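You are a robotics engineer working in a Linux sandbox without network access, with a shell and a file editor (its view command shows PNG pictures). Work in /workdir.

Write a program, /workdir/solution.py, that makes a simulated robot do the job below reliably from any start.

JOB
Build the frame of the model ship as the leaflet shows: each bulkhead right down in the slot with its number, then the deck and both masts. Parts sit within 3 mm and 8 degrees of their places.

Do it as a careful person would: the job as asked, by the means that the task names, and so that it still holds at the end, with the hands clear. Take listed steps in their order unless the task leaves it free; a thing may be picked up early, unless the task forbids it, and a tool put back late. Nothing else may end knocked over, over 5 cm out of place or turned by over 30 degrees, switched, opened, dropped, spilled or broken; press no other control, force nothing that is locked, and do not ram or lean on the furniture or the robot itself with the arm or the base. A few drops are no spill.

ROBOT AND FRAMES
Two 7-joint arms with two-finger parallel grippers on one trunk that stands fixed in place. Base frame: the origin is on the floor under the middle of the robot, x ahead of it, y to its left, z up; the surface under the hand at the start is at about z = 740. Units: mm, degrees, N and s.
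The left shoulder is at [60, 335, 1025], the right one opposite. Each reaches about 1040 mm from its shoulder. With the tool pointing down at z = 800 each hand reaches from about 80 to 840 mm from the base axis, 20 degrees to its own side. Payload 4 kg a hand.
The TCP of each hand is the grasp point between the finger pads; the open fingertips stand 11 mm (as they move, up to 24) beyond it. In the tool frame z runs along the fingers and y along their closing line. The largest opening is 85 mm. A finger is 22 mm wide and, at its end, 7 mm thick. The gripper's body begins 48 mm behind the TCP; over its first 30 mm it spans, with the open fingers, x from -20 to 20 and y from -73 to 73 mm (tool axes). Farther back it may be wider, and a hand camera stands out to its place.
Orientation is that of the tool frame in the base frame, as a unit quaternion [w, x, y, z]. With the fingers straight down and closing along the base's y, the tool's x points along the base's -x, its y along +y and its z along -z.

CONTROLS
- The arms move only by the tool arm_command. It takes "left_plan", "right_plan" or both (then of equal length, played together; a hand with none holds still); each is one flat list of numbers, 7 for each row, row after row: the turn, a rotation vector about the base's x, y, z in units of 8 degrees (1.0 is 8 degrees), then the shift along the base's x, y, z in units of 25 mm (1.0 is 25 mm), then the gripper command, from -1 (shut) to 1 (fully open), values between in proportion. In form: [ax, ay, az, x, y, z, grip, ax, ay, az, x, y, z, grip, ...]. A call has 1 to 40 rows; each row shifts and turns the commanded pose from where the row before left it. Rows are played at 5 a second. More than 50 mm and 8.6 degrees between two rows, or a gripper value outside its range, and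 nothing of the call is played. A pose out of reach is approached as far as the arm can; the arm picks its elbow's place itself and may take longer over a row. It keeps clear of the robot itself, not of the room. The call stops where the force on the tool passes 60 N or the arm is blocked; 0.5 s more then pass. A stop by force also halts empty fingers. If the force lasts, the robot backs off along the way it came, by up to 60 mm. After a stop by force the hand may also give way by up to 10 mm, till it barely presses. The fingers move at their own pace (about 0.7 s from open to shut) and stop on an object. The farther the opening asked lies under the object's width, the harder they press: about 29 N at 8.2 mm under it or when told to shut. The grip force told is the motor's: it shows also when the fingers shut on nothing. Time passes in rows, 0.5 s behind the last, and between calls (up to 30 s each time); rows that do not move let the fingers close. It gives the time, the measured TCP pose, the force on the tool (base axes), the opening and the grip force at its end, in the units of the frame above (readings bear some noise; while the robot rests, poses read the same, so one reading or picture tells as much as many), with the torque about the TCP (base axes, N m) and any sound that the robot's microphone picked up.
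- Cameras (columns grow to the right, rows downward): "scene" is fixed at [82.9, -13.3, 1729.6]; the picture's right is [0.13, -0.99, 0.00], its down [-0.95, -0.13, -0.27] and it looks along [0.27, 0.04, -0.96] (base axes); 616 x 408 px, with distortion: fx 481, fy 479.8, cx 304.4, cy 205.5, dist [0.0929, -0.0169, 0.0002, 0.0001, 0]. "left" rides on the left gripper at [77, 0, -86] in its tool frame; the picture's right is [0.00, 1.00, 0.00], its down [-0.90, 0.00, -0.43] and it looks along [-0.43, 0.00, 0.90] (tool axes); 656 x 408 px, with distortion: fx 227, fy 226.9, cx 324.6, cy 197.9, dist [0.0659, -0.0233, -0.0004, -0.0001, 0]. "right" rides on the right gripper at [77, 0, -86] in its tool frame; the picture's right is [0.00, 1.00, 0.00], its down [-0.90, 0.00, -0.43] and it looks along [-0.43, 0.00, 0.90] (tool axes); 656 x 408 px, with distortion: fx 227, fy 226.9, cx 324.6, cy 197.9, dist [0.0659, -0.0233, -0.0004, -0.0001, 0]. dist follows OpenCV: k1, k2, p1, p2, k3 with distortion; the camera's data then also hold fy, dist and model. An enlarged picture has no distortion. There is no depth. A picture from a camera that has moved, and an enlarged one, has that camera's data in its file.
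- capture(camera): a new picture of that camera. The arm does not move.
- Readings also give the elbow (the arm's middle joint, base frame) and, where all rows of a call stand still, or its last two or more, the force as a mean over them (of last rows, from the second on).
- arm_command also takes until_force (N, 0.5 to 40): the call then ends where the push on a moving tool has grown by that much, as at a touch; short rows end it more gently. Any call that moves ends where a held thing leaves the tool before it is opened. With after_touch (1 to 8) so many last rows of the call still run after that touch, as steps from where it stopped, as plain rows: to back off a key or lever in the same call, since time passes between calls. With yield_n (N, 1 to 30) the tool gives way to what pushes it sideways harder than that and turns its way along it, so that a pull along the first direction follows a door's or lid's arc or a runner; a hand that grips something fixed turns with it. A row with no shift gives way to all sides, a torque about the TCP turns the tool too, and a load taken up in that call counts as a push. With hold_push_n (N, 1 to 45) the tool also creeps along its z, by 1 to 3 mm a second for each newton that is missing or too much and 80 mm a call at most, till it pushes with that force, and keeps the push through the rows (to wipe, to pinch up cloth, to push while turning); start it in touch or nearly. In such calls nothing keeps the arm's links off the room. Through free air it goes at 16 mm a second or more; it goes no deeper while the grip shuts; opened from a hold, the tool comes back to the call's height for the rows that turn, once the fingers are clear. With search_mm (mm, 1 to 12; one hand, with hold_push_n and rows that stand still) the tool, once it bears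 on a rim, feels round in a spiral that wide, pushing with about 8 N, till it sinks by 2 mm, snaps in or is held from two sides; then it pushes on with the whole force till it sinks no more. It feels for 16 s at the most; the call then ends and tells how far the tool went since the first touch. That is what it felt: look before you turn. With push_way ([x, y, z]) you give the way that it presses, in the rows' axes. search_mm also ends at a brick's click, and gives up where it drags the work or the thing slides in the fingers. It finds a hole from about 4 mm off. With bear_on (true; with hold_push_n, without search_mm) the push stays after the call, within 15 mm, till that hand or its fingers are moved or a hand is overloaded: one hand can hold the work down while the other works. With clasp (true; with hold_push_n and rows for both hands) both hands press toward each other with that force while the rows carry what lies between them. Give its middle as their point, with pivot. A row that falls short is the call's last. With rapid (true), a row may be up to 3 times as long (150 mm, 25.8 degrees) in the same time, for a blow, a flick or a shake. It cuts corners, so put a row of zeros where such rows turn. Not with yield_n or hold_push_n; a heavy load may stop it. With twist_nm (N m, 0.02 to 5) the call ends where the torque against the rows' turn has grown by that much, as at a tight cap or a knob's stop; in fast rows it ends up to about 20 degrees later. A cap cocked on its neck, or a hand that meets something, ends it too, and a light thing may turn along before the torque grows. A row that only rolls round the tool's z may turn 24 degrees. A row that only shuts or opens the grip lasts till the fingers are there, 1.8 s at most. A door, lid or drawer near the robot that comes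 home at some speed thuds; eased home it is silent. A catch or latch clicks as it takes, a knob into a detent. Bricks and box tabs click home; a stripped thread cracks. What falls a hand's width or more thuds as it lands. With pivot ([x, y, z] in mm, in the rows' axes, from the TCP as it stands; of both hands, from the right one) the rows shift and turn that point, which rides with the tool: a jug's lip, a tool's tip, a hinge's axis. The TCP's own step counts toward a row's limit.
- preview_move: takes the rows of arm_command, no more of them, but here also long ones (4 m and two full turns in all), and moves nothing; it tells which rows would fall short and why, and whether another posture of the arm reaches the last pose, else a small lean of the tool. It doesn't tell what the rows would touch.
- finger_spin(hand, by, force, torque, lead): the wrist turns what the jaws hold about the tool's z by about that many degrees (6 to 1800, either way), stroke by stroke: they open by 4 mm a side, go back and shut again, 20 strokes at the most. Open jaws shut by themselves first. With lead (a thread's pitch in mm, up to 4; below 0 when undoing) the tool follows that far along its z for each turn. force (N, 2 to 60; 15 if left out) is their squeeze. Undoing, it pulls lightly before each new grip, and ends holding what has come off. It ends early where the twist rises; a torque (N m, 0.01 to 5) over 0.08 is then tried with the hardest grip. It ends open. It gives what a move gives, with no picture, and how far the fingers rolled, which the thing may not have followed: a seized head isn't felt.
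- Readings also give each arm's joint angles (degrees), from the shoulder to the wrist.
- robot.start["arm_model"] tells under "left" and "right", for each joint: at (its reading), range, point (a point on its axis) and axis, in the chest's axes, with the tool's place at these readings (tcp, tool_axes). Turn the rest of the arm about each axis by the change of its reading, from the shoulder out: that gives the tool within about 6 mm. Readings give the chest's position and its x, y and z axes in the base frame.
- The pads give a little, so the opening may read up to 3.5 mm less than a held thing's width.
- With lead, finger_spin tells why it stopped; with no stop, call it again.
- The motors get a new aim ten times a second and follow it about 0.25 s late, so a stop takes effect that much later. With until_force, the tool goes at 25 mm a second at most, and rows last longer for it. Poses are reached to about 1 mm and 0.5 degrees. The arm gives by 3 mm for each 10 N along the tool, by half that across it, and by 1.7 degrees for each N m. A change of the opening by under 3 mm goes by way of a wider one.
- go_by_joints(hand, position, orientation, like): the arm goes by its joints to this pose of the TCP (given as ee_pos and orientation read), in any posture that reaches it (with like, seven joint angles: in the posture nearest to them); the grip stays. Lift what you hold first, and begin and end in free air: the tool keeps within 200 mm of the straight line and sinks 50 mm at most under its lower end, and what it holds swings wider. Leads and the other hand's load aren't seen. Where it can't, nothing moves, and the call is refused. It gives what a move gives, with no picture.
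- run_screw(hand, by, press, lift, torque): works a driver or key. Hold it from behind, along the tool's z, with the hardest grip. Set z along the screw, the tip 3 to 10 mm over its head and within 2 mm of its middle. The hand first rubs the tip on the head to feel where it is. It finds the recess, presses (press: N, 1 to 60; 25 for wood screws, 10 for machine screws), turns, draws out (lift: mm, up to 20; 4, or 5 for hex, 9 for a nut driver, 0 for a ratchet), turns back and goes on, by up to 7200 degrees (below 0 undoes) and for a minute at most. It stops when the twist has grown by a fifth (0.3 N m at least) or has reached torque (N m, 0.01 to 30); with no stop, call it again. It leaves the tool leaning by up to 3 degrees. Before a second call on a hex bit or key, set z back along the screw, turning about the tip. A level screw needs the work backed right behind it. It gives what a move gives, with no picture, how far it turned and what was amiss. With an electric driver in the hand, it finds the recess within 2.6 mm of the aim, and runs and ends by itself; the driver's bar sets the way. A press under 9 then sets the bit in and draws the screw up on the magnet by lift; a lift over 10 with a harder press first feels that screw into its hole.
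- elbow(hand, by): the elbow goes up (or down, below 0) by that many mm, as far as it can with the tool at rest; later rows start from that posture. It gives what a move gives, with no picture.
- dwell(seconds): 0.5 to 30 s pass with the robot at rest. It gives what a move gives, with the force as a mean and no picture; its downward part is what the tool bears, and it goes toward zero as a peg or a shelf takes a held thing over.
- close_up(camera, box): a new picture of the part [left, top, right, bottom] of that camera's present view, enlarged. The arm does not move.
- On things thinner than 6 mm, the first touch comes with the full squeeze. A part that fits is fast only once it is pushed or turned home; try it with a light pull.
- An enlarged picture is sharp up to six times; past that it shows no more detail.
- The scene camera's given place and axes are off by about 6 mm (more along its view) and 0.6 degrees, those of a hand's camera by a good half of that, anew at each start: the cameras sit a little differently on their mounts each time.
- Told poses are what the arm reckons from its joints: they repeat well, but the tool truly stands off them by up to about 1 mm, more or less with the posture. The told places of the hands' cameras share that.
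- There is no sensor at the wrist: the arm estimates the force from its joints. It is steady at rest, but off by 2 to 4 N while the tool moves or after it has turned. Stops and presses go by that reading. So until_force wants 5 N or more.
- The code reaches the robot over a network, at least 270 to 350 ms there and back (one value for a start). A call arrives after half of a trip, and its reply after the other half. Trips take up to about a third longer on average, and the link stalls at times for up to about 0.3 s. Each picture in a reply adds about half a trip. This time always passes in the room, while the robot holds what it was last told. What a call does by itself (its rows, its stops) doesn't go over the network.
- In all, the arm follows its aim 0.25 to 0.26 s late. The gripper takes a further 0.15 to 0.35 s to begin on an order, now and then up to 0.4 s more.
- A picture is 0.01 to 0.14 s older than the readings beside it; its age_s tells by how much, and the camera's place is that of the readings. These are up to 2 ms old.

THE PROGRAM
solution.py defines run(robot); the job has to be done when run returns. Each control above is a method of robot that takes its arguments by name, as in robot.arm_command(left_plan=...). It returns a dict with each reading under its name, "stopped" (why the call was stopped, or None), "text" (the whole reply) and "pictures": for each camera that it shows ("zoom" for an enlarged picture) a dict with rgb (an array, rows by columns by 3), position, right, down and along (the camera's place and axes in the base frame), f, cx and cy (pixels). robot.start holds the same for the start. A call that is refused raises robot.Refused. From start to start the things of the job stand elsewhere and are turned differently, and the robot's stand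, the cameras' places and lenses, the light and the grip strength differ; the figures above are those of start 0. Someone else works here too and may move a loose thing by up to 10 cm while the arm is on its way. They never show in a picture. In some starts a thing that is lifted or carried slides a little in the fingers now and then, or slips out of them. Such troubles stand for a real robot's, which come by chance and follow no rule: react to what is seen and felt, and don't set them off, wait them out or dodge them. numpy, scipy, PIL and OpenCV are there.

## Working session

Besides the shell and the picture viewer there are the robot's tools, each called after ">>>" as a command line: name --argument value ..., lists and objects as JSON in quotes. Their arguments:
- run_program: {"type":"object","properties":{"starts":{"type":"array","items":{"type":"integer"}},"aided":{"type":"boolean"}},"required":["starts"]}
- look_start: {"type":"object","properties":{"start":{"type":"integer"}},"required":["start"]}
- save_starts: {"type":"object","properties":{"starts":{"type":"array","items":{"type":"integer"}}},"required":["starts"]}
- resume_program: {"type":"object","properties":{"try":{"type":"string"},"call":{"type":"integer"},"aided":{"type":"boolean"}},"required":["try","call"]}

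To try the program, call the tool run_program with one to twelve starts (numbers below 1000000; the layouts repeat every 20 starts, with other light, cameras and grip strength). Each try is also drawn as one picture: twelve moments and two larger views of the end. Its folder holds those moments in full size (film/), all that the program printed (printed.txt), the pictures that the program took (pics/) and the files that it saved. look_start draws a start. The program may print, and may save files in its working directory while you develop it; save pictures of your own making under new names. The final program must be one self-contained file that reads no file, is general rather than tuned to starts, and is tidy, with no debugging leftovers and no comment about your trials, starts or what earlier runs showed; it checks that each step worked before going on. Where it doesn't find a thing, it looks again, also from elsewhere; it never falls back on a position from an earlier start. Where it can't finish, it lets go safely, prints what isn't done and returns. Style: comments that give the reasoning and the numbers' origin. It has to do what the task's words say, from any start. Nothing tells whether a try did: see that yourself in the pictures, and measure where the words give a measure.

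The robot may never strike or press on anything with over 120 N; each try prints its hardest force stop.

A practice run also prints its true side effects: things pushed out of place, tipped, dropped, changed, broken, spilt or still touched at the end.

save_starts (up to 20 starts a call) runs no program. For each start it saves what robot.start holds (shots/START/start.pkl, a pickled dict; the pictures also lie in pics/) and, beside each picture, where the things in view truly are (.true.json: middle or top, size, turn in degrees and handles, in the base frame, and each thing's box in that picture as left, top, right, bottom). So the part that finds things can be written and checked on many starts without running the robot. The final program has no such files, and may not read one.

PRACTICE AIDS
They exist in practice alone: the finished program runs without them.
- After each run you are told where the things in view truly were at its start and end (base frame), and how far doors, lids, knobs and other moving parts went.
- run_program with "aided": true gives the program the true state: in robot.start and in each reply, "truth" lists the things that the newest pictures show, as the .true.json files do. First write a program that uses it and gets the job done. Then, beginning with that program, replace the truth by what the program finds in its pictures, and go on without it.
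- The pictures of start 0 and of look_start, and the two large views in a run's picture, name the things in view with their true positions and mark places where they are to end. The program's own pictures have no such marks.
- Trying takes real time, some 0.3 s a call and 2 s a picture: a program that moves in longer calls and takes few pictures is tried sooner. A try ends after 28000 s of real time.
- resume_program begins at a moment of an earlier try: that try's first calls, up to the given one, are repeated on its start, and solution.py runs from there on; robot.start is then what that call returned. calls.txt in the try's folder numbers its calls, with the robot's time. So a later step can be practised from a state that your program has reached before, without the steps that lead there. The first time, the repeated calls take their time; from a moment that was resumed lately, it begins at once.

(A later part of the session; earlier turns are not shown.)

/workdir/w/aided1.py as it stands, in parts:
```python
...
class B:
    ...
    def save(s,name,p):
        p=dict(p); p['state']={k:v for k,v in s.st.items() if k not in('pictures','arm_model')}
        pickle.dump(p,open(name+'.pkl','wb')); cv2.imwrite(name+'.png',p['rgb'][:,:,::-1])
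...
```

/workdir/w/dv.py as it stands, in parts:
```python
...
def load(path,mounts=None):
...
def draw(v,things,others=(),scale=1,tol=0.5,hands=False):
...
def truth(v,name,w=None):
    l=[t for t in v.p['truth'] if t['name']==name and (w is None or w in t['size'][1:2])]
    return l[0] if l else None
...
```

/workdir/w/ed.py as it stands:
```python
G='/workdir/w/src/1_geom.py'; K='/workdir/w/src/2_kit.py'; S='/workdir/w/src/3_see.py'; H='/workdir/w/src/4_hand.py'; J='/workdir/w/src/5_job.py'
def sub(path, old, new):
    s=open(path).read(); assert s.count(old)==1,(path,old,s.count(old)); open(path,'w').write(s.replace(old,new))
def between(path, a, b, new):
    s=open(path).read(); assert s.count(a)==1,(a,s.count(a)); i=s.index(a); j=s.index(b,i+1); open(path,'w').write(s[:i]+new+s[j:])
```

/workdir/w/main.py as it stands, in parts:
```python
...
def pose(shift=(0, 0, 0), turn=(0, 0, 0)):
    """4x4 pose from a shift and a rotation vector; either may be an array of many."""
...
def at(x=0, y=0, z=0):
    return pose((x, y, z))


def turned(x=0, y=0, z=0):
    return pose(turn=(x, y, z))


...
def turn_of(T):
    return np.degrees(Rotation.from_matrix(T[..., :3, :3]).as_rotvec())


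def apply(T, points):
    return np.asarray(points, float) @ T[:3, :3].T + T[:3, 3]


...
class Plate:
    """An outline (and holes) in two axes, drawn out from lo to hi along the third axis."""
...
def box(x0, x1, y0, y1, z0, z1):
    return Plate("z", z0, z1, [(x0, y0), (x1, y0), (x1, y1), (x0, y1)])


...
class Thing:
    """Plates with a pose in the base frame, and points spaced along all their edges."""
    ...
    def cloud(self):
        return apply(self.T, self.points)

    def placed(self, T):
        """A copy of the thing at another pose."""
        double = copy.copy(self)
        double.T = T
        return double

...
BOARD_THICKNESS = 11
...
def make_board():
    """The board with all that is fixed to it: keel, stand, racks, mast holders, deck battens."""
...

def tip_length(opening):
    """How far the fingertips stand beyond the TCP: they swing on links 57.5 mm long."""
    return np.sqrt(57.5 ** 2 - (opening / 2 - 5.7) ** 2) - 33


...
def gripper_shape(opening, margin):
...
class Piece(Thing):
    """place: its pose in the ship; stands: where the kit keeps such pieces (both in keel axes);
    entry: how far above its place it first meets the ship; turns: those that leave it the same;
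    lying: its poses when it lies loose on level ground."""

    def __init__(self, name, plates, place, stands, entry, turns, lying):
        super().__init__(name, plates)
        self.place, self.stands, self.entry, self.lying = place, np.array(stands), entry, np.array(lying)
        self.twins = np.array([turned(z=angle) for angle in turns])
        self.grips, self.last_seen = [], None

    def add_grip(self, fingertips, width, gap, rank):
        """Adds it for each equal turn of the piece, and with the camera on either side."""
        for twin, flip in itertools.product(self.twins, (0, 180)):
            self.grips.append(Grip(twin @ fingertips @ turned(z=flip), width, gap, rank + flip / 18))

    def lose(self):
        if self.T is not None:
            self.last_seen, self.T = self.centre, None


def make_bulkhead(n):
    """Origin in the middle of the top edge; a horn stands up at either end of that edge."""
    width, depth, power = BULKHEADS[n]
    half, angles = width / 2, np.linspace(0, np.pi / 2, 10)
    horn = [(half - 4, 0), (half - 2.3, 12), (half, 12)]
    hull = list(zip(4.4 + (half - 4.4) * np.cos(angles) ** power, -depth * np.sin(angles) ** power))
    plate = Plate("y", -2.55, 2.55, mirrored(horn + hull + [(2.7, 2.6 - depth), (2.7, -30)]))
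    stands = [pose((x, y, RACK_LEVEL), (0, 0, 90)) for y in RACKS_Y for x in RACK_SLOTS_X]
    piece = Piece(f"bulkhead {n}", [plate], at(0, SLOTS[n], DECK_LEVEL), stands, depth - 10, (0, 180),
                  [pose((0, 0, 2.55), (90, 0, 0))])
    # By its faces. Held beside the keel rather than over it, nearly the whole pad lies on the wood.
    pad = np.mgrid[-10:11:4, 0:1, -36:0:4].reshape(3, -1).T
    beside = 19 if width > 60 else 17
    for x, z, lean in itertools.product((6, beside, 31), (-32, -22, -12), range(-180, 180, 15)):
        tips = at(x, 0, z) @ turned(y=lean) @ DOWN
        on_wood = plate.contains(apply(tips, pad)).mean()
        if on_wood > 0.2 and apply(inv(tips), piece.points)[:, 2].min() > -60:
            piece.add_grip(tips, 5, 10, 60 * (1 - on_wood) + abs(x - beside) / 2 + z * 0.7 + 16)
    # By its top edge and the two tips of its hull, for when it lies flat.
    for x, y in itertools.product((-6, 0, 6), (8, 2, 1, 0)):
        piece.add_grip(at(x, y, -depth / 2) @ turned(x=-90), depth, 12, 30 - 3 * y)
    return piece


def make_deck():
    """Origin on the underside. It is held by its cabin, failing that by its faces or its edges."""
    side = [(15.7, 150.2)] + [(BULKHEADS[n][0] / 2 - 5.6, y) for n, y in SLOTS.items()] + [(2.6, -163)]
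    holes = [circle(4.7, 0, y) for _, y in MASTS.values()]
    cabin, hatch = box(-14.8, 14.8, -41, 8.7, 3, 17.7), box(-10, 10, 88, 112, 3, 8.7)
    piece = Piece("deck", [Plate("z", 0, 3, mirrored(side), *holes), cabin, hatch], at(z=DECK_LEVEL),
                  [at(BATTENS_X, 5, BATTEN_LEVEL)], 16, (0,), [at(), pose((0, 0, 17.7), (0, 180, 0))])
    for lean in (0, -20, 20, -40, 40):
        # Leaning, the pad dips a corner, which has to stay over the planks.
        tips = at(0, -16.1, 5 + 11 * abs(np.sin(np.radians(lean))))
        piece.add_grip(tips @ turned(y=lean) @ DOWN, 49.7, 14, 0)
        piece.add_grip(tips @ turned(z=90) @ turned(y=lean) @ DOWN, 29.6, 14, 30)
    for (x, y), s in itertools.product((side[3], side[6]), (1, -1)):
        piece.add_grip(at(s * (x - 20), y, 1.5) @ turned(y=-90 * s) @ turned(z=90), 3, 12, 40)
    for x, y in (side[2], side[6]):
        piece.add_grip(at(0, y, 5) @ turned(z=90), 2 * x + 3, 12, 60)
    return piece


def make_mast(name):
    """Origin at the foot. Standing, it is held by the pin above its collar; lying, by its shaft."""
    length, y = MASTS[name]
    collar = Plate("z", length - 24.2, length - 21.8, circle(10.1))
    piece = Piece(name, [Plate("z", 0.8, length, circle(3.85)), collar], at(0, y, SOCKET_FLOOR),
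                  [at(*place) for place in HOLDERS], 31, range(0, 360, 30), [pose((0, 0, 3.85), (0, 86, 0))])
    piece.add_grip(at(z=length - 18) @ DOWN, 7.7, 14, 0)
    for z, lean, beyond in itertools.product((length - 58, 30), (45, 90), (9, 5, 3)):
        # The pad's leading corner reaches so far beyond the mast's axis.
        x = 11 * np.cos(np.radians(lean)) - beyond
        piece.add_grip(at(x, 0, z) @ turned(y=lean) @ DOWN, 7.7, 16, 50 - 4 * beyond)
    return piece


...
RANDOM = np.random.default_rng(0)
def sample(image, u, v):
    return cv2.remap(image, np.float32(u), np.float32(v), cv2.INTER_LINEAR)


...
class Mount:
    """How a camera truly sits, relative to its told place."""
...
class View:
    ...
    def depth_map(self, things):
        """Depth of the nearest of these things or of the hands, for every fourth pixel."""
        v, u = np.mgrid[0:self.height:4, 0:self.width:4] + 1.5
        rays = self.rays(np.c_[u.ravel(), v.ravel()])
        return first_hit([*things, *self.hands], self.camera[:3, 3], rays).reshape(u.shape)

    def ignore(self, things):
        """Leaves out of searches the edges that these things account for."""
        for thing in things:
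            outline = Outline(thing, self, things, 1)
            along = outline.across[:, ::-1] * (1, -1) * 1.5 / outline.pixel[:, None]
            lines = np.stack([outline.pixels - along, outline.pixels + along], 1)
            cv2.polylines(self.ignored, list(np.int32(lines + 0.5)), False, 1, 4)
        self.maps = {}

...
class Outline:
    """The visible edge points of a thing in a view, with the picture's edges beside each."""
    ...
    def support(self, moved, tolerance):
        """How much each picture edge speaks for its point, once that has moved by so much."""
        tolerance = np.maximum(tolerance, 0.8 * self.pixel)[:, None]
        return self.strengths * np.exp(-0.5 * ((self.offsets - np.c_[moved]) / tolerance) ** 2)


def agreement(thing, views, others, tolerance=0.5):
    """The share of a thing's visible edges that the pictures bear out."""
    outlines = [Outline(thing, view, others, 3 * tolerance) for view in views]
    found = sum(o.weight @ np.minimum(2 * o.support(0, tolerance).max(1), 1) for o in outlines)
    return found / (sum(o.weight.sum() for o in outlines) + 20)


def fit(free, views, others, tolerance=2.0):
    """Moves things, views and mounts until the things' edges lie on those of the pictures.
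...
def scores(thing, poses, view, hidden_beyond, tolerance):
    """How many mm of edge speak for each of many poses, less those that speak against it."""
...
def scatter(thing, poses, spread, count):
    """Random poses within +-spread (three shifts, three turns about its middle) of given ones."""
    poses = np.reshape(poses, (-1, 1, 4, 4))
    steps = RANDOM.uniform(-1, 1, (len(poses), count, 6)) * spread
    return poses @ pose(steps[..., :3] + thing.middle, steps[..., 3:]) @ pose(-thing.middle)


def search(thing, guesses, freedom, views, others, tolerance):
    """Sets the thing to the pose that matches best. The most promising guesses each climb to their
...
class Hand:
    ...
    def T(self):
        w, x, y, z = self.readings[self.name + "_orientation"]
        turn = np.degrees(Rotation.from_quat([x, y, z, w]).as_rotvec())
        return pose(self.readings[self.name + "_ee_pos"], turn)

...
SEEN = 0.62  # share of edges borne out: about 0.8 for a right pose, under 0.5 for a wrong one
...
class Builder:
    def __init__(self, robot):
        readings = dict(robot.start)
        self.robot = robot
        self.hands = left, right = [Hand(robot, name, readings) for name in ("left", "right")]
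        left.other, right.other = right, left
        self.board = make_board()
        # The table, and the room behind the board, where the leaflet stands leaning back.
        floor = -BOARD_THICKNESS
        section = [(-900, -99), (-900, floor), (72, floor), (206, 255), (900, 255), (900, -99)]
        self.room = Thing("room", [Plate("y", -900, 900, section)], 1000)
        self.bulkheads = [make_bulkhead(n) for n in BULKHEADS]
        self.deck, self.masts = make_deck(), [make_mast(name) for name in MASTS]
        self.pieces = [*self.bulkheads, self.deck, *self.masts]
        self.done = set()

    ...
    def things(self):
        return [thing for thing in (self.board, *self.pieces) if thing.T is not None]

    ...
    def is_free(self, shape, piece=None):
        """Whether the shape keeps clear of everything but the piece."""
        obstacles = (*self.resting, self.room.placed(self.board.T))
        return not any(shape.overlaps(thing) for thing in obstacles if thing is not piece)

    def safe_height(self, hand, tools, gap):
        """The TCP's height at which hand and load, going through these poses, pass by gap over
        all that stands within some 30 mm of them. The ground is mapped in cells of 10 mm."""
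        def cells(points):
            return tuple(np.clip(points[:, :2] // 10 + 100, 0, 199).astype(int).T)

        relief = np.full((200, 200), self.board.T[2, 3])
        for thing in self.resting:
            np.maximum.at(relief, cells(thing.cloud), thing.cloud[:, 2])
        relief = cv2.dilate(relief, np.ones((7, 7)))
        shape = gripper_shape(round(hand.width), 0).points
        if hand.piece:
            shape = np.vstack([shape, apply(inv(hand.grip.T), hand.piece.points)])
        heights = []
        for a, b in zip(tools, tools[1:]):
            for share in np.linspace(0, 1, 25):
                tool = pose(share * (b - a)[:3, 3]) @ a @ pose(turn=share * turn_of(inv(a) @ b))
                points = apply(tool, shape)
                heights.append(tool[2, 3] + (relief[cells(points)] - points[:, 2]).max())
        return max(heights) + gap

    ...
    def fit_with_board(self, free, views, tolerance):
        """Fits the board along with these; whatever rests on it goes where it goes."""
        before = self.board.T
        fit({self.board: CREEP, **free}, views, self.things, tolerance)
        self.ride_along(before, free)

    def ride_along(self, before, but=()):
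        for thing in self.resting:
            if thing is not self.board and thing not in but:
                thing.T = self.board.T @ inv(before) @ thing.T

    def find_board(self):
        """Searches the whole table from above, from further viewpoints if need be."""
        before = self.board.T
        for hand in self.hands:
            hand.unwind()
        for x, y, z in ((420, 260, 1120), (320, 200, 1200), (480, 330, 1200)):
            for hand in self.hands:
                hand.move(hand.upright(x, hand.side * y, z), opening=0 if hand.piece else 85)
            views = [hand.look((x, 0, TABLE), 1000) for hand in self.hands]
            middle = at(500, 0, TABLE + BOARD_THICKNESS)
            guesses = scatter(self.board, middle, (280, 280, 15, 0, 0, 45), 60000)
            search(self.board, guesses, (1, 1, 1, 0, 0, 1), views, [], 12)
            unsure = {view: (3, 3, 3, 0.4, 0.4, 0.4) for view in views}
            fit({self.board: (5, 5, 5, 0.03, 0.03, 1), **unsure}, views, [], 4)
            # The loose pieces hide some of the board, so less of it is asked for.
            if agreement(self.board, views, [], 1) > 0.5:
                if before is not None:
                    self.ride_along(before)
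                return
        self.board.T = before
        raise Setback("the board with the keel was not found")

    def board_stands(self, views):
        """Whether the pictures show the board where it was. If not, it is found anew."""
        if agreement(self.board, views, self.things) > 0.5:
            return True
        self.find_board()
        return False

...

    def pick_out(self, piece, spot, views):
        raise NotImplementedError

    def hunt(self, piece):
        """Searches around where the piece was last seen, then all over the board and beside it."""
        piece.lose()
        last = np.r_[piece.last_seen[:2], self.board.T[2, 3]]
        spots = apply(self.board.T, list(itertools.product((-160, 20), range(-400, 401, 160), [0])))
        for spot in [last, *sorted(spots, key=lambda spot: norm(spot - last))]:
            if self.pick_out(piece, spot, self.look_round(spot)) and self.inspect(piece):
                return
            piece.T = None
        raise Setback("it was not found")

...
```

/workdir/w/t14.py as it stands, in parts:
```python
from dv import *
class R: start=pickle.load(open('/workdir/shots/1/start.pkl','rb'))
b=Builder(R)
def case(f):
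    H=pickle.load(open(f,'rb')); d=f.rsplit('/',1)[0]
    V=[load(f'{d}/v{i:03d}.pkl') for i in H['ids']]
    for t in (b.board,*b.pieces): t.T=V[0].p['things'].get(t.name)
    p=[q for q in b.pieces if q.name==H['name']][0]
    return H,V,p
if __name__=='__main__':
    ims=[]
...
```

```bash
cd /workdir; cat > w/t17.py <<'E'
from t14 import *
for s in (1,3,8,12):
    v=load(f'/workdir/runs/010_start{s}/v001.pkl'); print(truth(v,'ship leaflet'))
ims=[]
for s in (1,8):
    V=[load(f'/workdir/runs/010_start{s}/v00{i}.pkl') for i in (1,2)]; t=truth(V[1],'ship leaflet')
    L=Thing('l',[Plate('y',-210,210,[(0,0),(133,265),(133,0)])],4); L.T=pose((*t['centre'][:2],740),(0,0,t['yaw']+90))@at(-66.5)
    ims.append(np.hstack([draw(v,[L],tol=3) for v in V]))
cv2.imwrite('/workdir/w/o.png',np.vstack(ims))
E
python3 w/t17.py
```

```text
{'name': 'ship leaflet', 'centre': [711.0, -77.0, 873.0], 'size': [420.0, 193.0, 265.0], 'yaw': -89.0, 'tilt': 0, 'foot_top_z': [740.0, 1005.0]}
{'name': 'ship leaflet', 'centre': [701.0, -119.0, 873.0], 'size': [420.0, 193.0, 265.0], 'yaw': -95.0, 'tilt': 0, 'foot_top_z': [740.0, 1005.0]}
None
NoneTraceback (most recent call last):
  File "/workdir/w/t17.py", line 7, in <module>
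    L=Thing('l',[Plate('y',-210,210,[(0,0),(133,265),(133,0)])],4); L.T=pose((*t['centre'][:2],740),(0,0,t['yaw']+90))@at(-66.5)
                                                                               ~^^^^^^^^^^
TypeError: 'NoneType' object is not subscriptable
```

View /workdir/w/o.png

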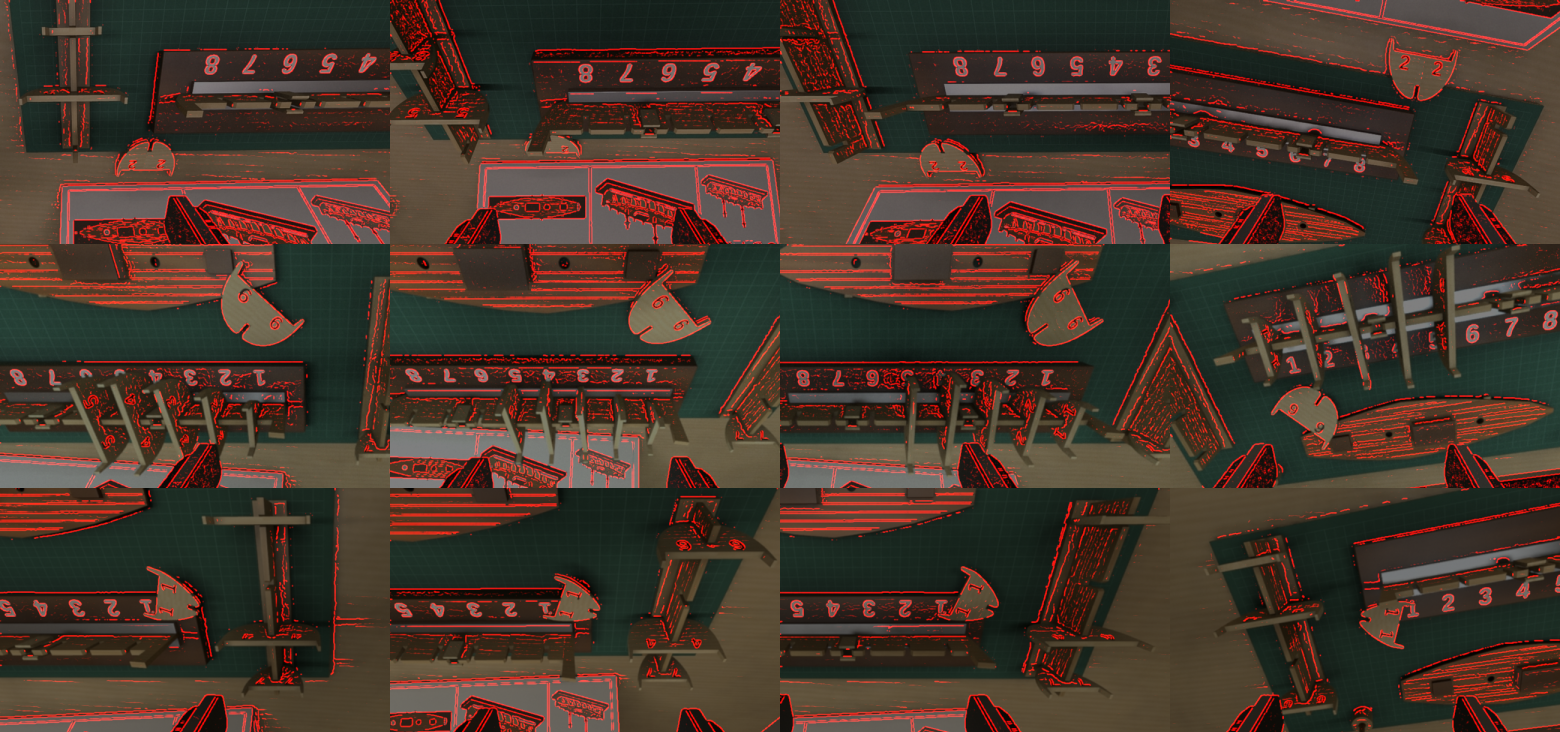

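```bash
cd /workdir; cat > w/t17.py <<'E'
from t14 import *
TL={1:(711,-77,-89),3:(701,-119,-95),5:(655,32,-87),7:(650,4,-94),8:(762,-110,-82),12:(777,-32,-87)}
L=Thing('l',[Plate('y',-210,210,[(0,0),(134,265),(193,0)])],4)
def tl(s): return pose((*TL[s][:2],740),(0,0,TL[s][2]+90))@at(-96.5)
if __name__=='__main__':
  ims=[]
  for s in TL:
    M={h:Mount() for h in('left','right')}; last=load(f'/workdir/runs/010_start{s}/v015.pkl').p
    for h in M: M[h].T=last['mounts'][h]
    b.board.T=last['things']['board']
    V=[load(f'/workdir/runs/010_start{s}/v00{i}.pkl',M) for i in (1,2)]
    t=time.time(); r=search(L,scatter(L,b.board.T@at(170,0,-11),(100,300,0,0,0,20),10000),(1,1,0,0,0,1),V,[b.board],8)
    d=inv(tl(s))@L.T; print(s,r,d[:3,3],turn_of(d),agreement(L,V,[b.board],1.5),(inv(b.board.T)@L.T)[:3,3],time.time()-t)
    if s in(1,8): ims.append(np.hstack([draw(v,[L],tol=1.5) for v in V]))
  cv2.imwrite('/workdir/w/o.png',np.vstack(ims))
E
python3 w/t17.py
```

```text
1 867.372 [ 1.42 -0.01 -1.3 ] [-0.06  0.11 -0.54] 0.7906221453378193 [123.64 -78.55 -11.  ] 0.5639922618865967
3 797.07574 [ 2.89 -1.97 -0.13] [-0.03  0.04  0.42] 0.8536539549753749 [114.54 -62.55 -11.  ] 0.5285367965698242
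5 785.1228 [ 1.14 -1.62 -0.58] [0.02 0.11 0.43] 0.6886586099849438 [117.48 -24.4  -11.  ] 0.5199823379516602
7 741.99475 [ 2.23 -1.28 -1.16] [ 0.02  0.06 -0.03] 0.6752338971067522 [112.91 -91.22 -11.  ] 0.514265775680542
8 729.5205 [ 3.75  1.14 -0.7 ] [ 0.02  0.1  -0.2 ] 0.826137496962369 [ 127.41 -122.26  -11.  ] 0.5177738666534424
12 782.3185 [ 4.07 -0.06 -0.42] [0.08 0.06 0.31] 0.7963039910761561 [141.66  12.37 -11.  ] 0.5260324478149414
```

View /workdir/w/o.png

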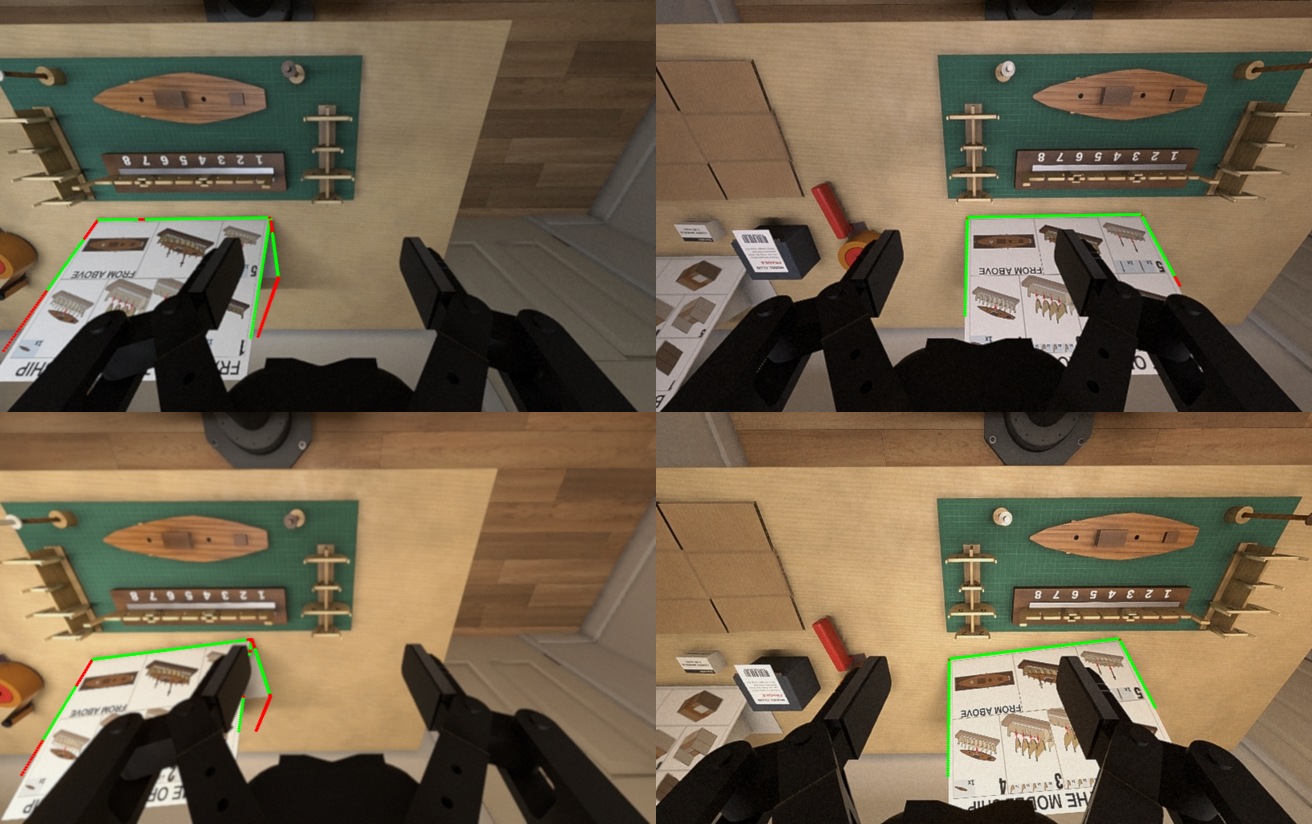

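```bash
cd /workdir/w; python3 - <<'E'
from ed import *
sub(K,'''def tip_length(opening):''','''def make_leaflet():
    """An A3 sheet that leans back on a prop. Origin in the middle of its lower edge."""
    return Thing("leaflet", [Plate("y", -210, 210, [(0, 0), (134, 265), (193, 0)])], 4)


def tip_length(opening):''')
sub(S,'''    def ignore(self, things):
        """Leaves out of searches the edges that these things account for."""
''','''    def ignore(self, things, printed):
        """Leaves out of searches the edges of these things, and all that is on the printed ones."""
        covered = cv2.resize(np.uint8(np.isfinite(self.depth_map(printed))), (self.width, self.height))
        self.ignored |= cv2.dilate(covered, np.ones((9, 9), np.uint8))
''')
between(J,'''        self.board = make_board()''','''        self.bulkheads =''','''        self.board, self.leaflet = make_board(), make_leaflet()
        self.table = Thing("table", [box(-900, 900, -900, 900, -99, -BOARD_THICKNESS)], 1000)
''')
sub(J,"for thing in (self.board, *self.pieces) if","for thing in (self.board, self.leaflet, *self.pieces) if")
sub(J,"self.room.placed(","self.table.placed(")
between(J,'''    def safe_height(''','''        shape = gripper_shape(round(hand.width)''','''    def relief(self):
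        """A function that tells the height of all that stands within some 30 mm of given points."""
        def cells(points):
            return tuple(np.clip(points[:, :2] // 10 + 100, 0, 199).astype(int).T)

        heights = np.full((200, 200), self.board.T[2, 3])
        for thing in self.resting:
            np.maximum.at(heights, cells(thing.cloud), thing.cloud[:, 2])
        heights = cv2.dilate(heights, np.ones((7, 7)))
        return lambda points: heights[cells(points)]

    def safe_height(self, hand, tools, gap):
        """The TCP's height at which hand and load, going through these poses, clear all by gap."""
        relief = self.relief()
''')
sub(J,"(relief[cells(points)] - points[:, 2])","(relief(points) - points[:, 2])")
sub(J,'''        for thing in self.resting:
            if thing is not self.board and thing not in but:''','''        for thing in self.resting:
            if thing in self.pieces and thing not in but:''')
sub(J,'''                    self.ride_along(before)
                return
''','''                    self.ride_along(before)
                return self.find_leaflet(views)
''')
sub(J,'''    def board_stands(''','''    def find_leaflet(self, views):
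        """It stands close behind the board, where the hands have to keep clear of it."""
        behind = self.board.T @ at(190, 0, -BOARD_THICKNESS)
        guesses = scatter(self.leaflet, behind, (120, 300, 0, 0, 0, 25), 20000)
        search(self.leaflet, guesses, (1, 1, 0, 0, 0, 1), views, [self.board], 8)
        if agreement(self.leaflet, views, [self.board], 2) < 0.4:
            self.leaflet.T = None

    def board_stands(''')
between(J,'''    def pick_out(''','''    def hunt(''','''    def resting_guesses(self, piece, middle, half, count):
        """Poses in which the piece may have come to rest in a square: half of them about flat, the
        others turned anyhow; on the ground, or as high up as what stands there."""
        turns = pose(turn=np.degrees(Rotation.from_quat(RANDOM.normal(size=(count, 4))).as_rotvec()))
        spins = pose(turn=RANDOM.uniform(-180, 180, (count // 2, 1)) * (0, 0, 1))
        tilts = pose(turn=RANDOM.normal(size=(count // 2, 3)) * (10, 10, 0))
        turns[:count // 2] = tilts @ spins @ RANDOM.choice(piece.lying, count // 2)
        places = middle + RANDOM.uniform(-half, half, (count, 3)) * (1, 1, 0)
        places[:, 2] += (self.relief()(places) - middle[2]) * RANDOM.uniform(-0.3, 1, count).clip(0)
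        places[:, 2] -= (turns[:, 2, :3] @ (piece.points[::10] - piece.middle).T).min(1) + 4
        return pose(places) @ turns @ pose(-piece.middle)

    def pick_out(self, piece, spot, views):
        """Searches the views for the piece: in the slots, and square by square around the spot."""
        others = self.things
        for view in views:
            view.ignore(others, {self.leaflet} & set(others))
        slots = scatter(piece, self.board.T @ [piece.place, *piece.stands], (8, 8, 20, 20, 20, 5), 4000)
        squares = (self.resting_guesses(piece, spot + (x, y, 0), 50, 60000)
                   for x, y in itertools.product((-100, 0, 100), repeat=2))
        found = []
        for guesses in itertools.chain([slots], squares):
            search(piece, guesses, (1,) * 6, views, others, 5)
            fit({piece: (3,) * 6}, views, others)
            rating = sum(scores(piece, piece.T[None], view, view.depth_map(others) + 3, 0.7) for view in views)
            found.append((rating[0], agreement(piece, views, others), piece.T))
        self.found = found
        _, share, piece.T = max(found, key=lambda result: result[0])
        return share > SEEN

''')
sub(K,"[pose((0, 0, 2.55), (90, 0, 0))]","[turned(x=90)]")
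sub(K,"[at(), pose((0, 0, 17.7), (0, 180, 0))]","[turned(), turned(y=180)]")
sub(K,"[pose((0, 0, 3.85), (0, 86, 0))]","[turned(y=86)]")
sub(K,"lying: its poses when","lying: its turns when")
E
cd ..; cat > w/t16.py <<'E'
from t17 import *
cv2.setNumThreads(1)
F=[f for f in sorted(glob.glob('/workdir/runs/010_start*/hunt*.pkl')) if not('start7' in f and int(f[-7:-4])>80 and '121' not in f)]
def case2(f):
    H,V,p=case(f); b.leaflet.T=tl(int(f.split('start')[1].split('/')[0])); return H,V,p
if __name__=='__main__':
  part=int(sys.argv[1])
  for f in F[part::2]:
    H,V,p=case2(f); t=time.time()
    ok=b.pick_out(p,H['spot'],V)
    d=norm(p.centre-H['truth']['centre'])
    R=[(round(r),round(float(a),2),round(norm(apply(T,p.middle)-H['truth']['centre']))) for r,a,T in sorted(b.found,key=lambda x:-x[0])]
    print(f[-14:-4],p.name[-1],'OK ' if d<3 else 'BAD',R[0],'next',[r for r in R if r[2]>25][:1],'maxagr false',max(r[1] for r in R if r[2]>25),round(time.time()-t),flush=True)
E
export OMP_NUM_THREADS=1 OPENBLAS_NUM_THREADS=1; (python3 w/t16.py 0 > /tmp/a & sleep 2; python3 w/t16.py 1 > /tmp/b; wait); cat /tmp/a /tmp/b
```

```text
t1/hunt027 2 OK  (436, 0.79, 2) next [(61, 0.64, 214)] maxagr false 0.64 36
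t1/hunt077 6 OK  (527, 0.84, 1) next [(157, 0.52, 121)] maxagr false 0.63 38
t1/hunt105 8 OK  (459, 0.84, 1) next [(216, 0.63, 146)] maxagr false 0.63 37
12/hunt029 2 OK  (353, 0.85, 1) next [(32, 0.54, 213)] maxagr false 0.54 37
12/hunt091 7 OK  (475, 0.84, 1) next [(157, 0.47, 72)] maxagr false 0.53 39
t3/hunt059 4 OK  (431, 0.87, 1) next [(196, 0.57, 146)] maxagr false 0.57 41
t3/hunt095 6 OK  (676, 0.84, 1) next [(102, 0.54, 109)] maxagr false 0.55 41
t5/hunt017 1 OK  (504, 0.82, 1) next [(140, 0.51, 193)] maxagr false 0.6 41
t5/hunt075 7 BAD (156, 0.46, 141) next [(156, 0.46, 141)] maxagr false 0.66 38
t7/hunt017 1 OK  (282, 0.85, 1) next [(131, 0.47, 173)] maxagr false 0.64 37
t7/hunt049 5 OK  (492, 0.84, 1) next [(166, 0.58, 275)] maxagr false 0.7 43
t7/hunt121 1 OK  (372, 0.84, 1) next [(67, 0.54, 158)] maxagr false 0.54 36
t8/hunt043 3 OK  (369, 0.8, 1) next [(172, 0.52, 142)] maxagr false 0.52 35
t8/hunt249 8 OK  (431, 0.86, 1) next [(80, 0.47, 113)] maxagr false 0.53 36
t1/hunt059 5 OK  (310, 0.84, 1) next [(96, 0.52, 158)] maxagr false 0.52 36
t1/hunt093 7 OK  (258, 0.85, 1) next [(143, 0.5, 167)] maxagr false 0.56 37
12/hunt017 1 OK  (332, 0.78, 1) next [(188, 0.55, 110)] maxagr false 0.7 37
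12/hunt065 5 OK  (565, 0.88, 1) next [(50, 0.65, 137)] maxagr false 0.65 37
t3/hunt017 1 OK  (253, 0.79, 1) next [(89, 0.48, 151)] maxagr false 0.64 37
t3/hunt077 5 OK  (737, 0.9, 1) next [(214, 0.61, 170)] maxagr false 0.63 41
t3/hunt117 8 OK  (264, 0.82, 0) next [(91, 0.52, 160)] maxagr false 0.61 41
t5/hunt063 6 OK  (599, 0.85, 0) next [(205, 0.52, 128)] maxagr false 0.64 43
t5/hunt093 8 OK  (234, 0.79, 1) next [(90, 0.5, 165)] maxagr false 0.65 39
t7/hunt043 5 OK  (523, 0.87, 0) next [(146, 0.57, 159)] maxagr false 0.63 37
t7/hunt079 8 OK  (275, 0.86, 1) next [(95, 0.42, 117)] maxagr false 0.51 38
t8/hunt027 2 OK  (332, 0.82, 1) next [(105, 0.56, 136)] maxagr false 0.63 37
t8/hunt227 6 OK  (585, 0.79, 1) next [(214, 0.53, 118)] maxagr false 0.71 36
```

```bash
cd /workdir; cat > w/t18.py <<'E'
from t16 import *
import re,random
def metrics(p,V,oth):
    O=[Outline(p,v,oth,3.5) for v in V]; W=sum(o.weight.sum() for o in O)+20
    f=lambda k,off,tol=.5: sum(o.weight@np.minimum(k*o.support(off,tol).max(1),1) for o in O)/W
    ch=lambda k:np.mean([f(k,o) for o in(-2.5,-1.7,1.7,2.5)])
    rating=sum(scores(p,p.T[None],v,v.depth_map([q for q in oth if q is not p])+3,.7) for v in V)[0]
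    return [f(2,0),f(1,0),f(2,0)-ch(2),f(1,0)-ch(1),f(2,0)-.5*ch(2),f(1.4,0)-.5*ch(1.4),rating/W,W]
part=int(sys.argv[1]); out=[]
logs=sorted(glob.glob('/workdir/runs/010_start*/log.txt'))[part::2]
random.seed(0)
for lg in logs:
    d=lg[:-8]; Ls=[l for l in open(lg) if ' LOC ' in l and ' OK ' in l]
    for l in random.sample(Ls,min(22,len(Ls))):
        name=re.search(r'LOC (.*?) \[',l)[1]; ids=eval(re.search(r'\[[0-9, ]+\]',l)[0])
        try: nxt=pickle.load(open(f'{d}/v{ids[-1]+1:03d}.pkl','rb'))
        except: continue
        V=[load(f'{d}/v{i:03d}.pkl') for i in ids]
        for t in (b.board,*b.pieces): t.T=V[-1].p['things'].get(t.name)
        b.leaflet.T=tl(int(d.split('start')[1]))
        p=[q for q in b.pieces if q.name==name][0]
        off=[float(x) for x in re.search(r'off \[(.*?)\]',l)[1].split()]
        p.T=b.board.T@p.place@pose(off[:3],off[3:]); b.fit_with_board({p:(1,)*6},V,1); T0=p.T
        out.append([1]+metrics(p,V,b.things))
        for k in range(2):
            a=random.random()*6.3; e=at(60*np.cos(a),60*np.sin(a))@T0
            search(p,scatter(p,e,(10,10,10,8,8,8) if k else (15,15,15,50,50,50),6000),(1,)*6,V,b.things,2.5); fit({p:(2,)*6},V,b.things,1)
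            out.append([0]+metrics(p,V,b.things))
np.save(f'/tmp/m{part}.npy',out)
E
export OMP_NUM_THREADS=1 OPENBLAS_NUM_THREADS=1; (python3 w/t18.py 0 & sleep 2; python3 w/t18.py 1; wait); python3 - <<'E'
import numpy as np
np.set_printoptions(precision=2,suppress=True)
M=np.vstack([np.load(f'/tmp/m{i}.npy') for i in (0,1)]); t=M[M[:,0]==1,1:]; f=M[M[:,0]==0,1:]
print(len(t),len(f))
for i,n in enumerate(['f2','f1','f2-ch','f1-ch','f2-.5ch','f1.4-.5ch','rating/W','W']): print(n,'true',np.percentile(t[:,i],[0,2,10,50]),'false',np.percentile(f[:,i],[50,90,98,100]))
E
```

```text
128 256
f2 true [0.75 0.78 0.82 0.86] false [0.38 0.56 0.72 0.85]
f1 true [0.68 0.72 0.76 0.83] false [0.3  0.48 0.65 0.76]
f2-ch true [0.5  0.52 0.57 0.64] false [0.18 0.34 0.53 0.62]
f1-ch true [0.5  0.55 0.6  0.67] false [0.16 0.34 0.47 0.62]
f2-.5ch true [0.63 0.65 0.7  0.76] false [0.28 0.44 0.61 0.72]
f1.4-.5ch true [0.62 0.65 0.7  0.76] false [0.26 0.43 0.62 0.72]
rating/W true [0.44 0.45 0.48 0.54] false [0.11 0.28 0.45 0.58]
W true [201.15 233.75 286.36 440.53] false [352.49 517.85 620.83 687.82]
```

```bash
cd /workdir; sq(){ sed -E 's/ +/ /g; s/\[ /[/g' | cut -c1-${1:-230}; }; for s in 5 7 12; do echo "--$s"; grep -m1 -B5 -A1 'did not get to' runs/010_start$s/log.txt | sq; done; echo; grep -h -B1 'did not get to' runs/010_start{5,7,12}/log.txt | grep mv | awk 'NR%4==0' | sq 260; echo; sed -n '/^92.5 PICK/,/^16[0-9]/p' runs/010_start3/log.txt | grep -v ' mv ' | sq 180; sed -n '/^236.6 PICK/,/^26[0-9]/p' runs/010_start7/log.txt | sq 180
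```

```text
--5
90.9 search bulkhead 1 30000 2.4 s
90.9 PICK bulkhead 1 [17, 18, 19, 20] spot [417.6 228.6 750.5] at [-26.2 217.8 2.2] agr 0.78 ny -1.0 nz -0.01 TRUE d=[-0.9 0. 0.7] tilt 90 yaw 176.0
90.9 == inspect bulkhead 1
99.4 mv l [-27.4 302.8 127.9] hd 0 z [0 0 -100] SHORT [0.8 -11.5 6.3] 15.8 F [-1.0, 0.2, 1.0] w 60.3 [-175 -20 -167 117 -5 44 176] ['left hand out of reach, approached as far as the arm can: row 21 (row 21: joint 1, 7 at its end (
100.4 mv l [-27.4 302.8 127.9] hd 0 z [0 0 -100] SHORT [0.9 -11.8 6.2] 14.7 F [-1.0, 0.6, 1.7] w 60.3 [-175 -20 -167 117 -5 44 176] ['left hand out of reach, approached as far as the arm can: row 1 (row 1: joint 1, 7 at its end (1
100.4 EXC in inspect Setback('the left hand did not get to where it was sent')
100.4 EXC in hunt Setback('the left hand did not get to where it was sent')
--7
104.4 mv l [-66.5 284. 132.8] hd 90 z [0 0 -100] ok [0.9 0.2 -0.1] 0.2 F [-0.1, -0.7, -0.1] w 60.5 [-39 20 -37 122 18 43 81] 
104.4 LOC bulkhead 1 [21, 22] OK agr [0.86, 0.73] brd 0.93 off [-69.3 133.7 -3.7 -17.1 -20.3 88.4] misfit 150.6 B [442.7 100.5 750. 0.1] TRUE d=[0.1 0.6 0.1] tilt 23 yaw -1.0
104.4 == take bulkhead 1
108.0 mv l [-86.5 282.2 113.7] hd 89 z [40 3 -91] SHORT [1.4 0.5 24.1] 1.3 F [2.3, -0.9, 1.4] w 15.1 [-68 9 -59 145 35 10 68] ['left hand out of reach, approached as far as the arm can: row 5 (row 5: joint 4 at its end (1 is at th
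109.4 mv l [-86.5 282.2 113.7] hd 89 z [40 3 -91] SHORT [1.6 0.1 23.2] 1.5 F [1.0, -1.8, 1.1] w 15.1 [-74 12 -68 145 52 12 50] ['left hand out of reach, approached as far as the arm can: row 2 (row 2: joint 4 at its end (1 is at t
109.4 EXC in take Setback('the left hand did not get to where it was sent')
109.4 == inspect bulkhead 1
--12
405.3 mv r [-73.1 -89.9 134.1] hd -6 z [0 0 -100] ok [-0.3 -0.2 0.4] 0.3 F [0.0, -2.2, -2.7] w 60.3 [-4 38 -46 98 31 58 134] 
405.3 LOC bulkhead 7 [95, 96] OK agr [0.86, 0.87] brd 0.83 off [-84.3 0.9 -47.6 -3. -88.5 7.5] misfit 96.8 B [542.4 -49. 750.9 0. ] TRUE d=[-0.2 0.6 -1. ] tilt 88 yaw -87.0
405.3 == take bulkhead 7
409.5 mv r [-115.5 -89.1 87.1] hd -6 z [85 -2 -52] SHORT [4.3 0.1 43.9] 6.6 F [-0.2, -3.6, -2.0] w 14.8 [31 36 -35 145 112 68 22] ['right hand out of reach, approached as far as the arm can: row 8 (row 8: joint 4 at its end (1 is 
410.6 mv r [-115.5 -89.1 87.1] hd -6 z [85 -2 -52] SHORT [4. -0.1 42.1] 6.2 F [1.2, -3.5, -2.1] w 14.8 [25 41 -44 145 111 76 23] ['right hand out of reach, approached as far as the arm can: row 1 (row 1: joint 4 at its end (1 is a
410.6 EXC in take Setback('the right hand did not get to where it was sent')
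410.6 == inspect bulkhead 7

109.4 mv l [-86.5 282.2 113.7] hd 89 z [40 3 -91] SHORT [1.6 0.1 23.2] 1.5 F [1.0, -1.8, 1.1] w 15.1 [-74 12 -68 145 52 12 50] ['left hand out of reach, approached as far as the arm can: row 2 (row 2: joint 4 at its end (1 is at the shoulder); short']
132.7 mv l [-39.1 -249. 142.3] hd 90 z [0 0 -100] SHORT [-6.5 71.1 -0.4] 2.8 F [0.3, -1.0, 0.0] w 60.7 [21 51 -61 83 49 72 3] ['left hand out of reach, approached as far as the arm can: row 1 (row 1: the arm would meet the other arm; short by 36.0 ']
146.7 mv l [-110.1 -249. 151.9] hd 90 z [0 0 -100] SHORT [-19.5 -0.5 -0.3] 0.3 F [0.1, 0.6, -1.3] w 60.7 [33 53 -62 77 46 76 -5] ['left hand out of reach, approached as far as the arm can: row 1 (row 1: the arm would meet the other arm; short by 19.0 ']
688.0 mv l [-39.2 -249. 142.3] hd 90 z [0 0 -100] SHORT [1.6 66.2 -0.3] 11.8 F [-0.2, 1.3, -2.1] w 60.7 [35 39 -25 84 19 57 36] ['left hand out of reach, approached as far as the arm can: row 1 (row 1: the arm would meet the other arm; short by 33.0 ']
696.3 mv l [-195.2 -249. 151.9] hd 90 z [0 0 -100] SHORT [156.7 67.7 -5.1] 11.0 F [3.9, 1.8, -7.0] w 60.7 [35 39 -25 83 19 59 36] 
1046.2 mv l [19.9 -190. 189.8] hd 0 z [0 0 -100] SHORT [-5. 5.7 0.1] 2.0 F [-11.8, 18.6, 5.3] w 83.5 [30 44 -33 68 23 73 120] 
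533.9 mv r [-115.5 -88.7 87.2] hd -6 z [85 -2 -52] SHORT [2.9 2.9 39.5] 3.6 F [3.4, 2.1, -0.4] w 15.2 [14 70 -78 145 108 118 31] ['right hand out of reach, approached as far as the arm can: row 1 (row 1: joint 4, 6 at its end (1 is at the shoulder); s']

92.5 PICK bulkhead 1 [17, 18, 19, 20] spot [435.1 217.6 750.9] at [-58.1 268. 45. ] agr 0.8 ny -0.0 nz 1.0 TRUE d=[0.1 0.1 1.2] tilt 0 yaw 0.0
92.5 == inspect bulkhead 1
100.4 LOC bulkhead 1 [21, 22] OK agr [0.86, 0.82] brd 0.91 off [-58. 135. -17.5 0.3 -0.1 -90. ] misfit 147.9 B [492.8 -50.2 751.1 0. ] TRUE d=[-0.1 -0.2 0.9] tilt 0 yaw 0.0
100.4 == take bulkhead 1
102.8 == close_on left tips [-17. 0. -32.] z [-0. 0. -1.] 5 20
108.6 == set_in left
114.6 LOC bulkhead 1 [23, 24] OK agr [0.87, 0.73] brd 0.86 off [0.5 0.1 89.8 -0.2 0.1 -0. ] misfit 89.8 B [493.2 -50.2 751.2 -0. ] TRUE d=[-0.2 0. 0.3] tilt 0 yaw -90.0
114.6 == hand_over left
126.0 LOC bulkhead 1 [25, 26] OK agr [0.82, 0.79] brd 0.84 off [-99.4 -73.2 109.9 -34.7 -35.3 -84.7] misfit 172.8 B [492.4 -50.3 750.9 0. ] TRUE d=[-0.8 -0.5 0.5] tilt 45 yaw 0.0
128.5 == close_on right tips [6. 0. -12.] z [-1. 0. -0.] 5 49
137.6 == set_in right
137.6 == hand_over right
143.5 LOC bulkhead 1 [27, 28] OK agr [0.86, 0.76] brd 0.87 off [-99.7 -72.4 109. -35.1 35.2 84.4] misfit 172.1 B [492.8 -50.3 750.8 0. ] TRUE d=[0.1 0.1 0.5] tilt 45 yaw 0.0
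146.0 == close_on left tips [-17. 0. -32.] z [-0. 0. -1.] 5 20
154.4 == set_in left
236.6 PICK bulkhead 5 [43, 44, 45, 46] spot [438.1 -167.5 750.4] at [-6.1 -268.2 42.8] agr 0.86 ny 0.0 nz 1.0 TRUE d=[-0.1 0.1 -0.3] tilt 0 yaw 0.0
236.6 == inspect bulkhead 5
242.9 mv r [-91.3 -287.4 142.8] hd 89 z [0 0 -100] ok [0.6 0.1 0.4] 0.6 F [-0.6, 0.0, -1.8] w 60.0 [0 18 -32 121 14 44 50] 
245.6 mv r [-6.2 -287.1 117.9] hd 89 z [0 0 -100] ok [-0.7 0.3 -0.4] 0.3 F [0.3, -1.4, -1.5] w 60.0 [0 30 -29 109 19 47 50] 
245.6 LOC bulkhead 5 [47, 48] OK agr [0.87, 0.91] brd 0.91 off [-6.1 -249. -17.6 -0.2 0.2 -89.9] misfit 249.8 B [442.9 100.4 750.1 0. ] TRUE d=[-0. 0.3 -0.5] tilt 0 yaw 0.0
245.6 == take bulkhead 5
247.8 mv r [-5.9 -287. 102.9] hd 89 z [0 0 -100] ok [-0.6 0.2 0.7] 0.3 F [1.2, -0.6, -0.7] w 15.1 [0 31 -28 110 20 44 50] 
247.8 == close_on right tips [-19. 0. -32.] z [-0. 0. -1.] 5 7
251.7 mv r [-6.1 -287.1 52.9] hd 89 z [0 0 -100] ok [0.8 0.4 -0. ] 0.2 F [-1.8, 0.2, 0.6] w 15.1 [3 37 -25 112 25 37 46] UF 
253.2 mv r [-5.8 -286.9 52.9] hd 89 z [0 0 -100] ok [0.4 0.2 -0.1] 0.2 F [-2.0, -0.3, 0.9] w 4.8 [3 37 -25 112 25 37 46] 
254.9 mv r [-5.8 -286.9 97.8] hd 89 z [0 0 -100] ok [-0.3 0. -0.6] 0.1 F [-2.0, -0.6, -0.8] w 4.8 [1 32 -28 110 21 44 49] 
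254.9 == set_in right
257.9 EXC in move Setback('it slipped out of the fingers')
257.9 mv r [18.9 -19. 167.4] hd 0 z [0 0 -100] SHORT [-12. -118.7 16.8] 40.3 F [-4.0, 1.7, 0.3] w 0.0 [11 37 -43 86 26 67 81] ['stopped in row 11 (right hand): the held thing left 
257.9 EXC in set_in Setback('it slipped out of the fingers')
257.9 == hunt bulkhead 5
259.8 mv r [-7.9 -255.3 190.1] hd 0 z [0 0 -100] ok [0.2 -1.8 0.9] 0.6 F [-3.9, 1.0, 0.3] w 85.2 [-14 32 -57 101 30 64 126] 
262.2 mv r [-77.8 -125.3 189.9] hd 0 z [42 0 -91] ok [0.8 -1.5 0.2] 0.6 F [-3.4, -0.6, 0.2] w 85.2 [33 20 -34 115 47 48 82] 
```

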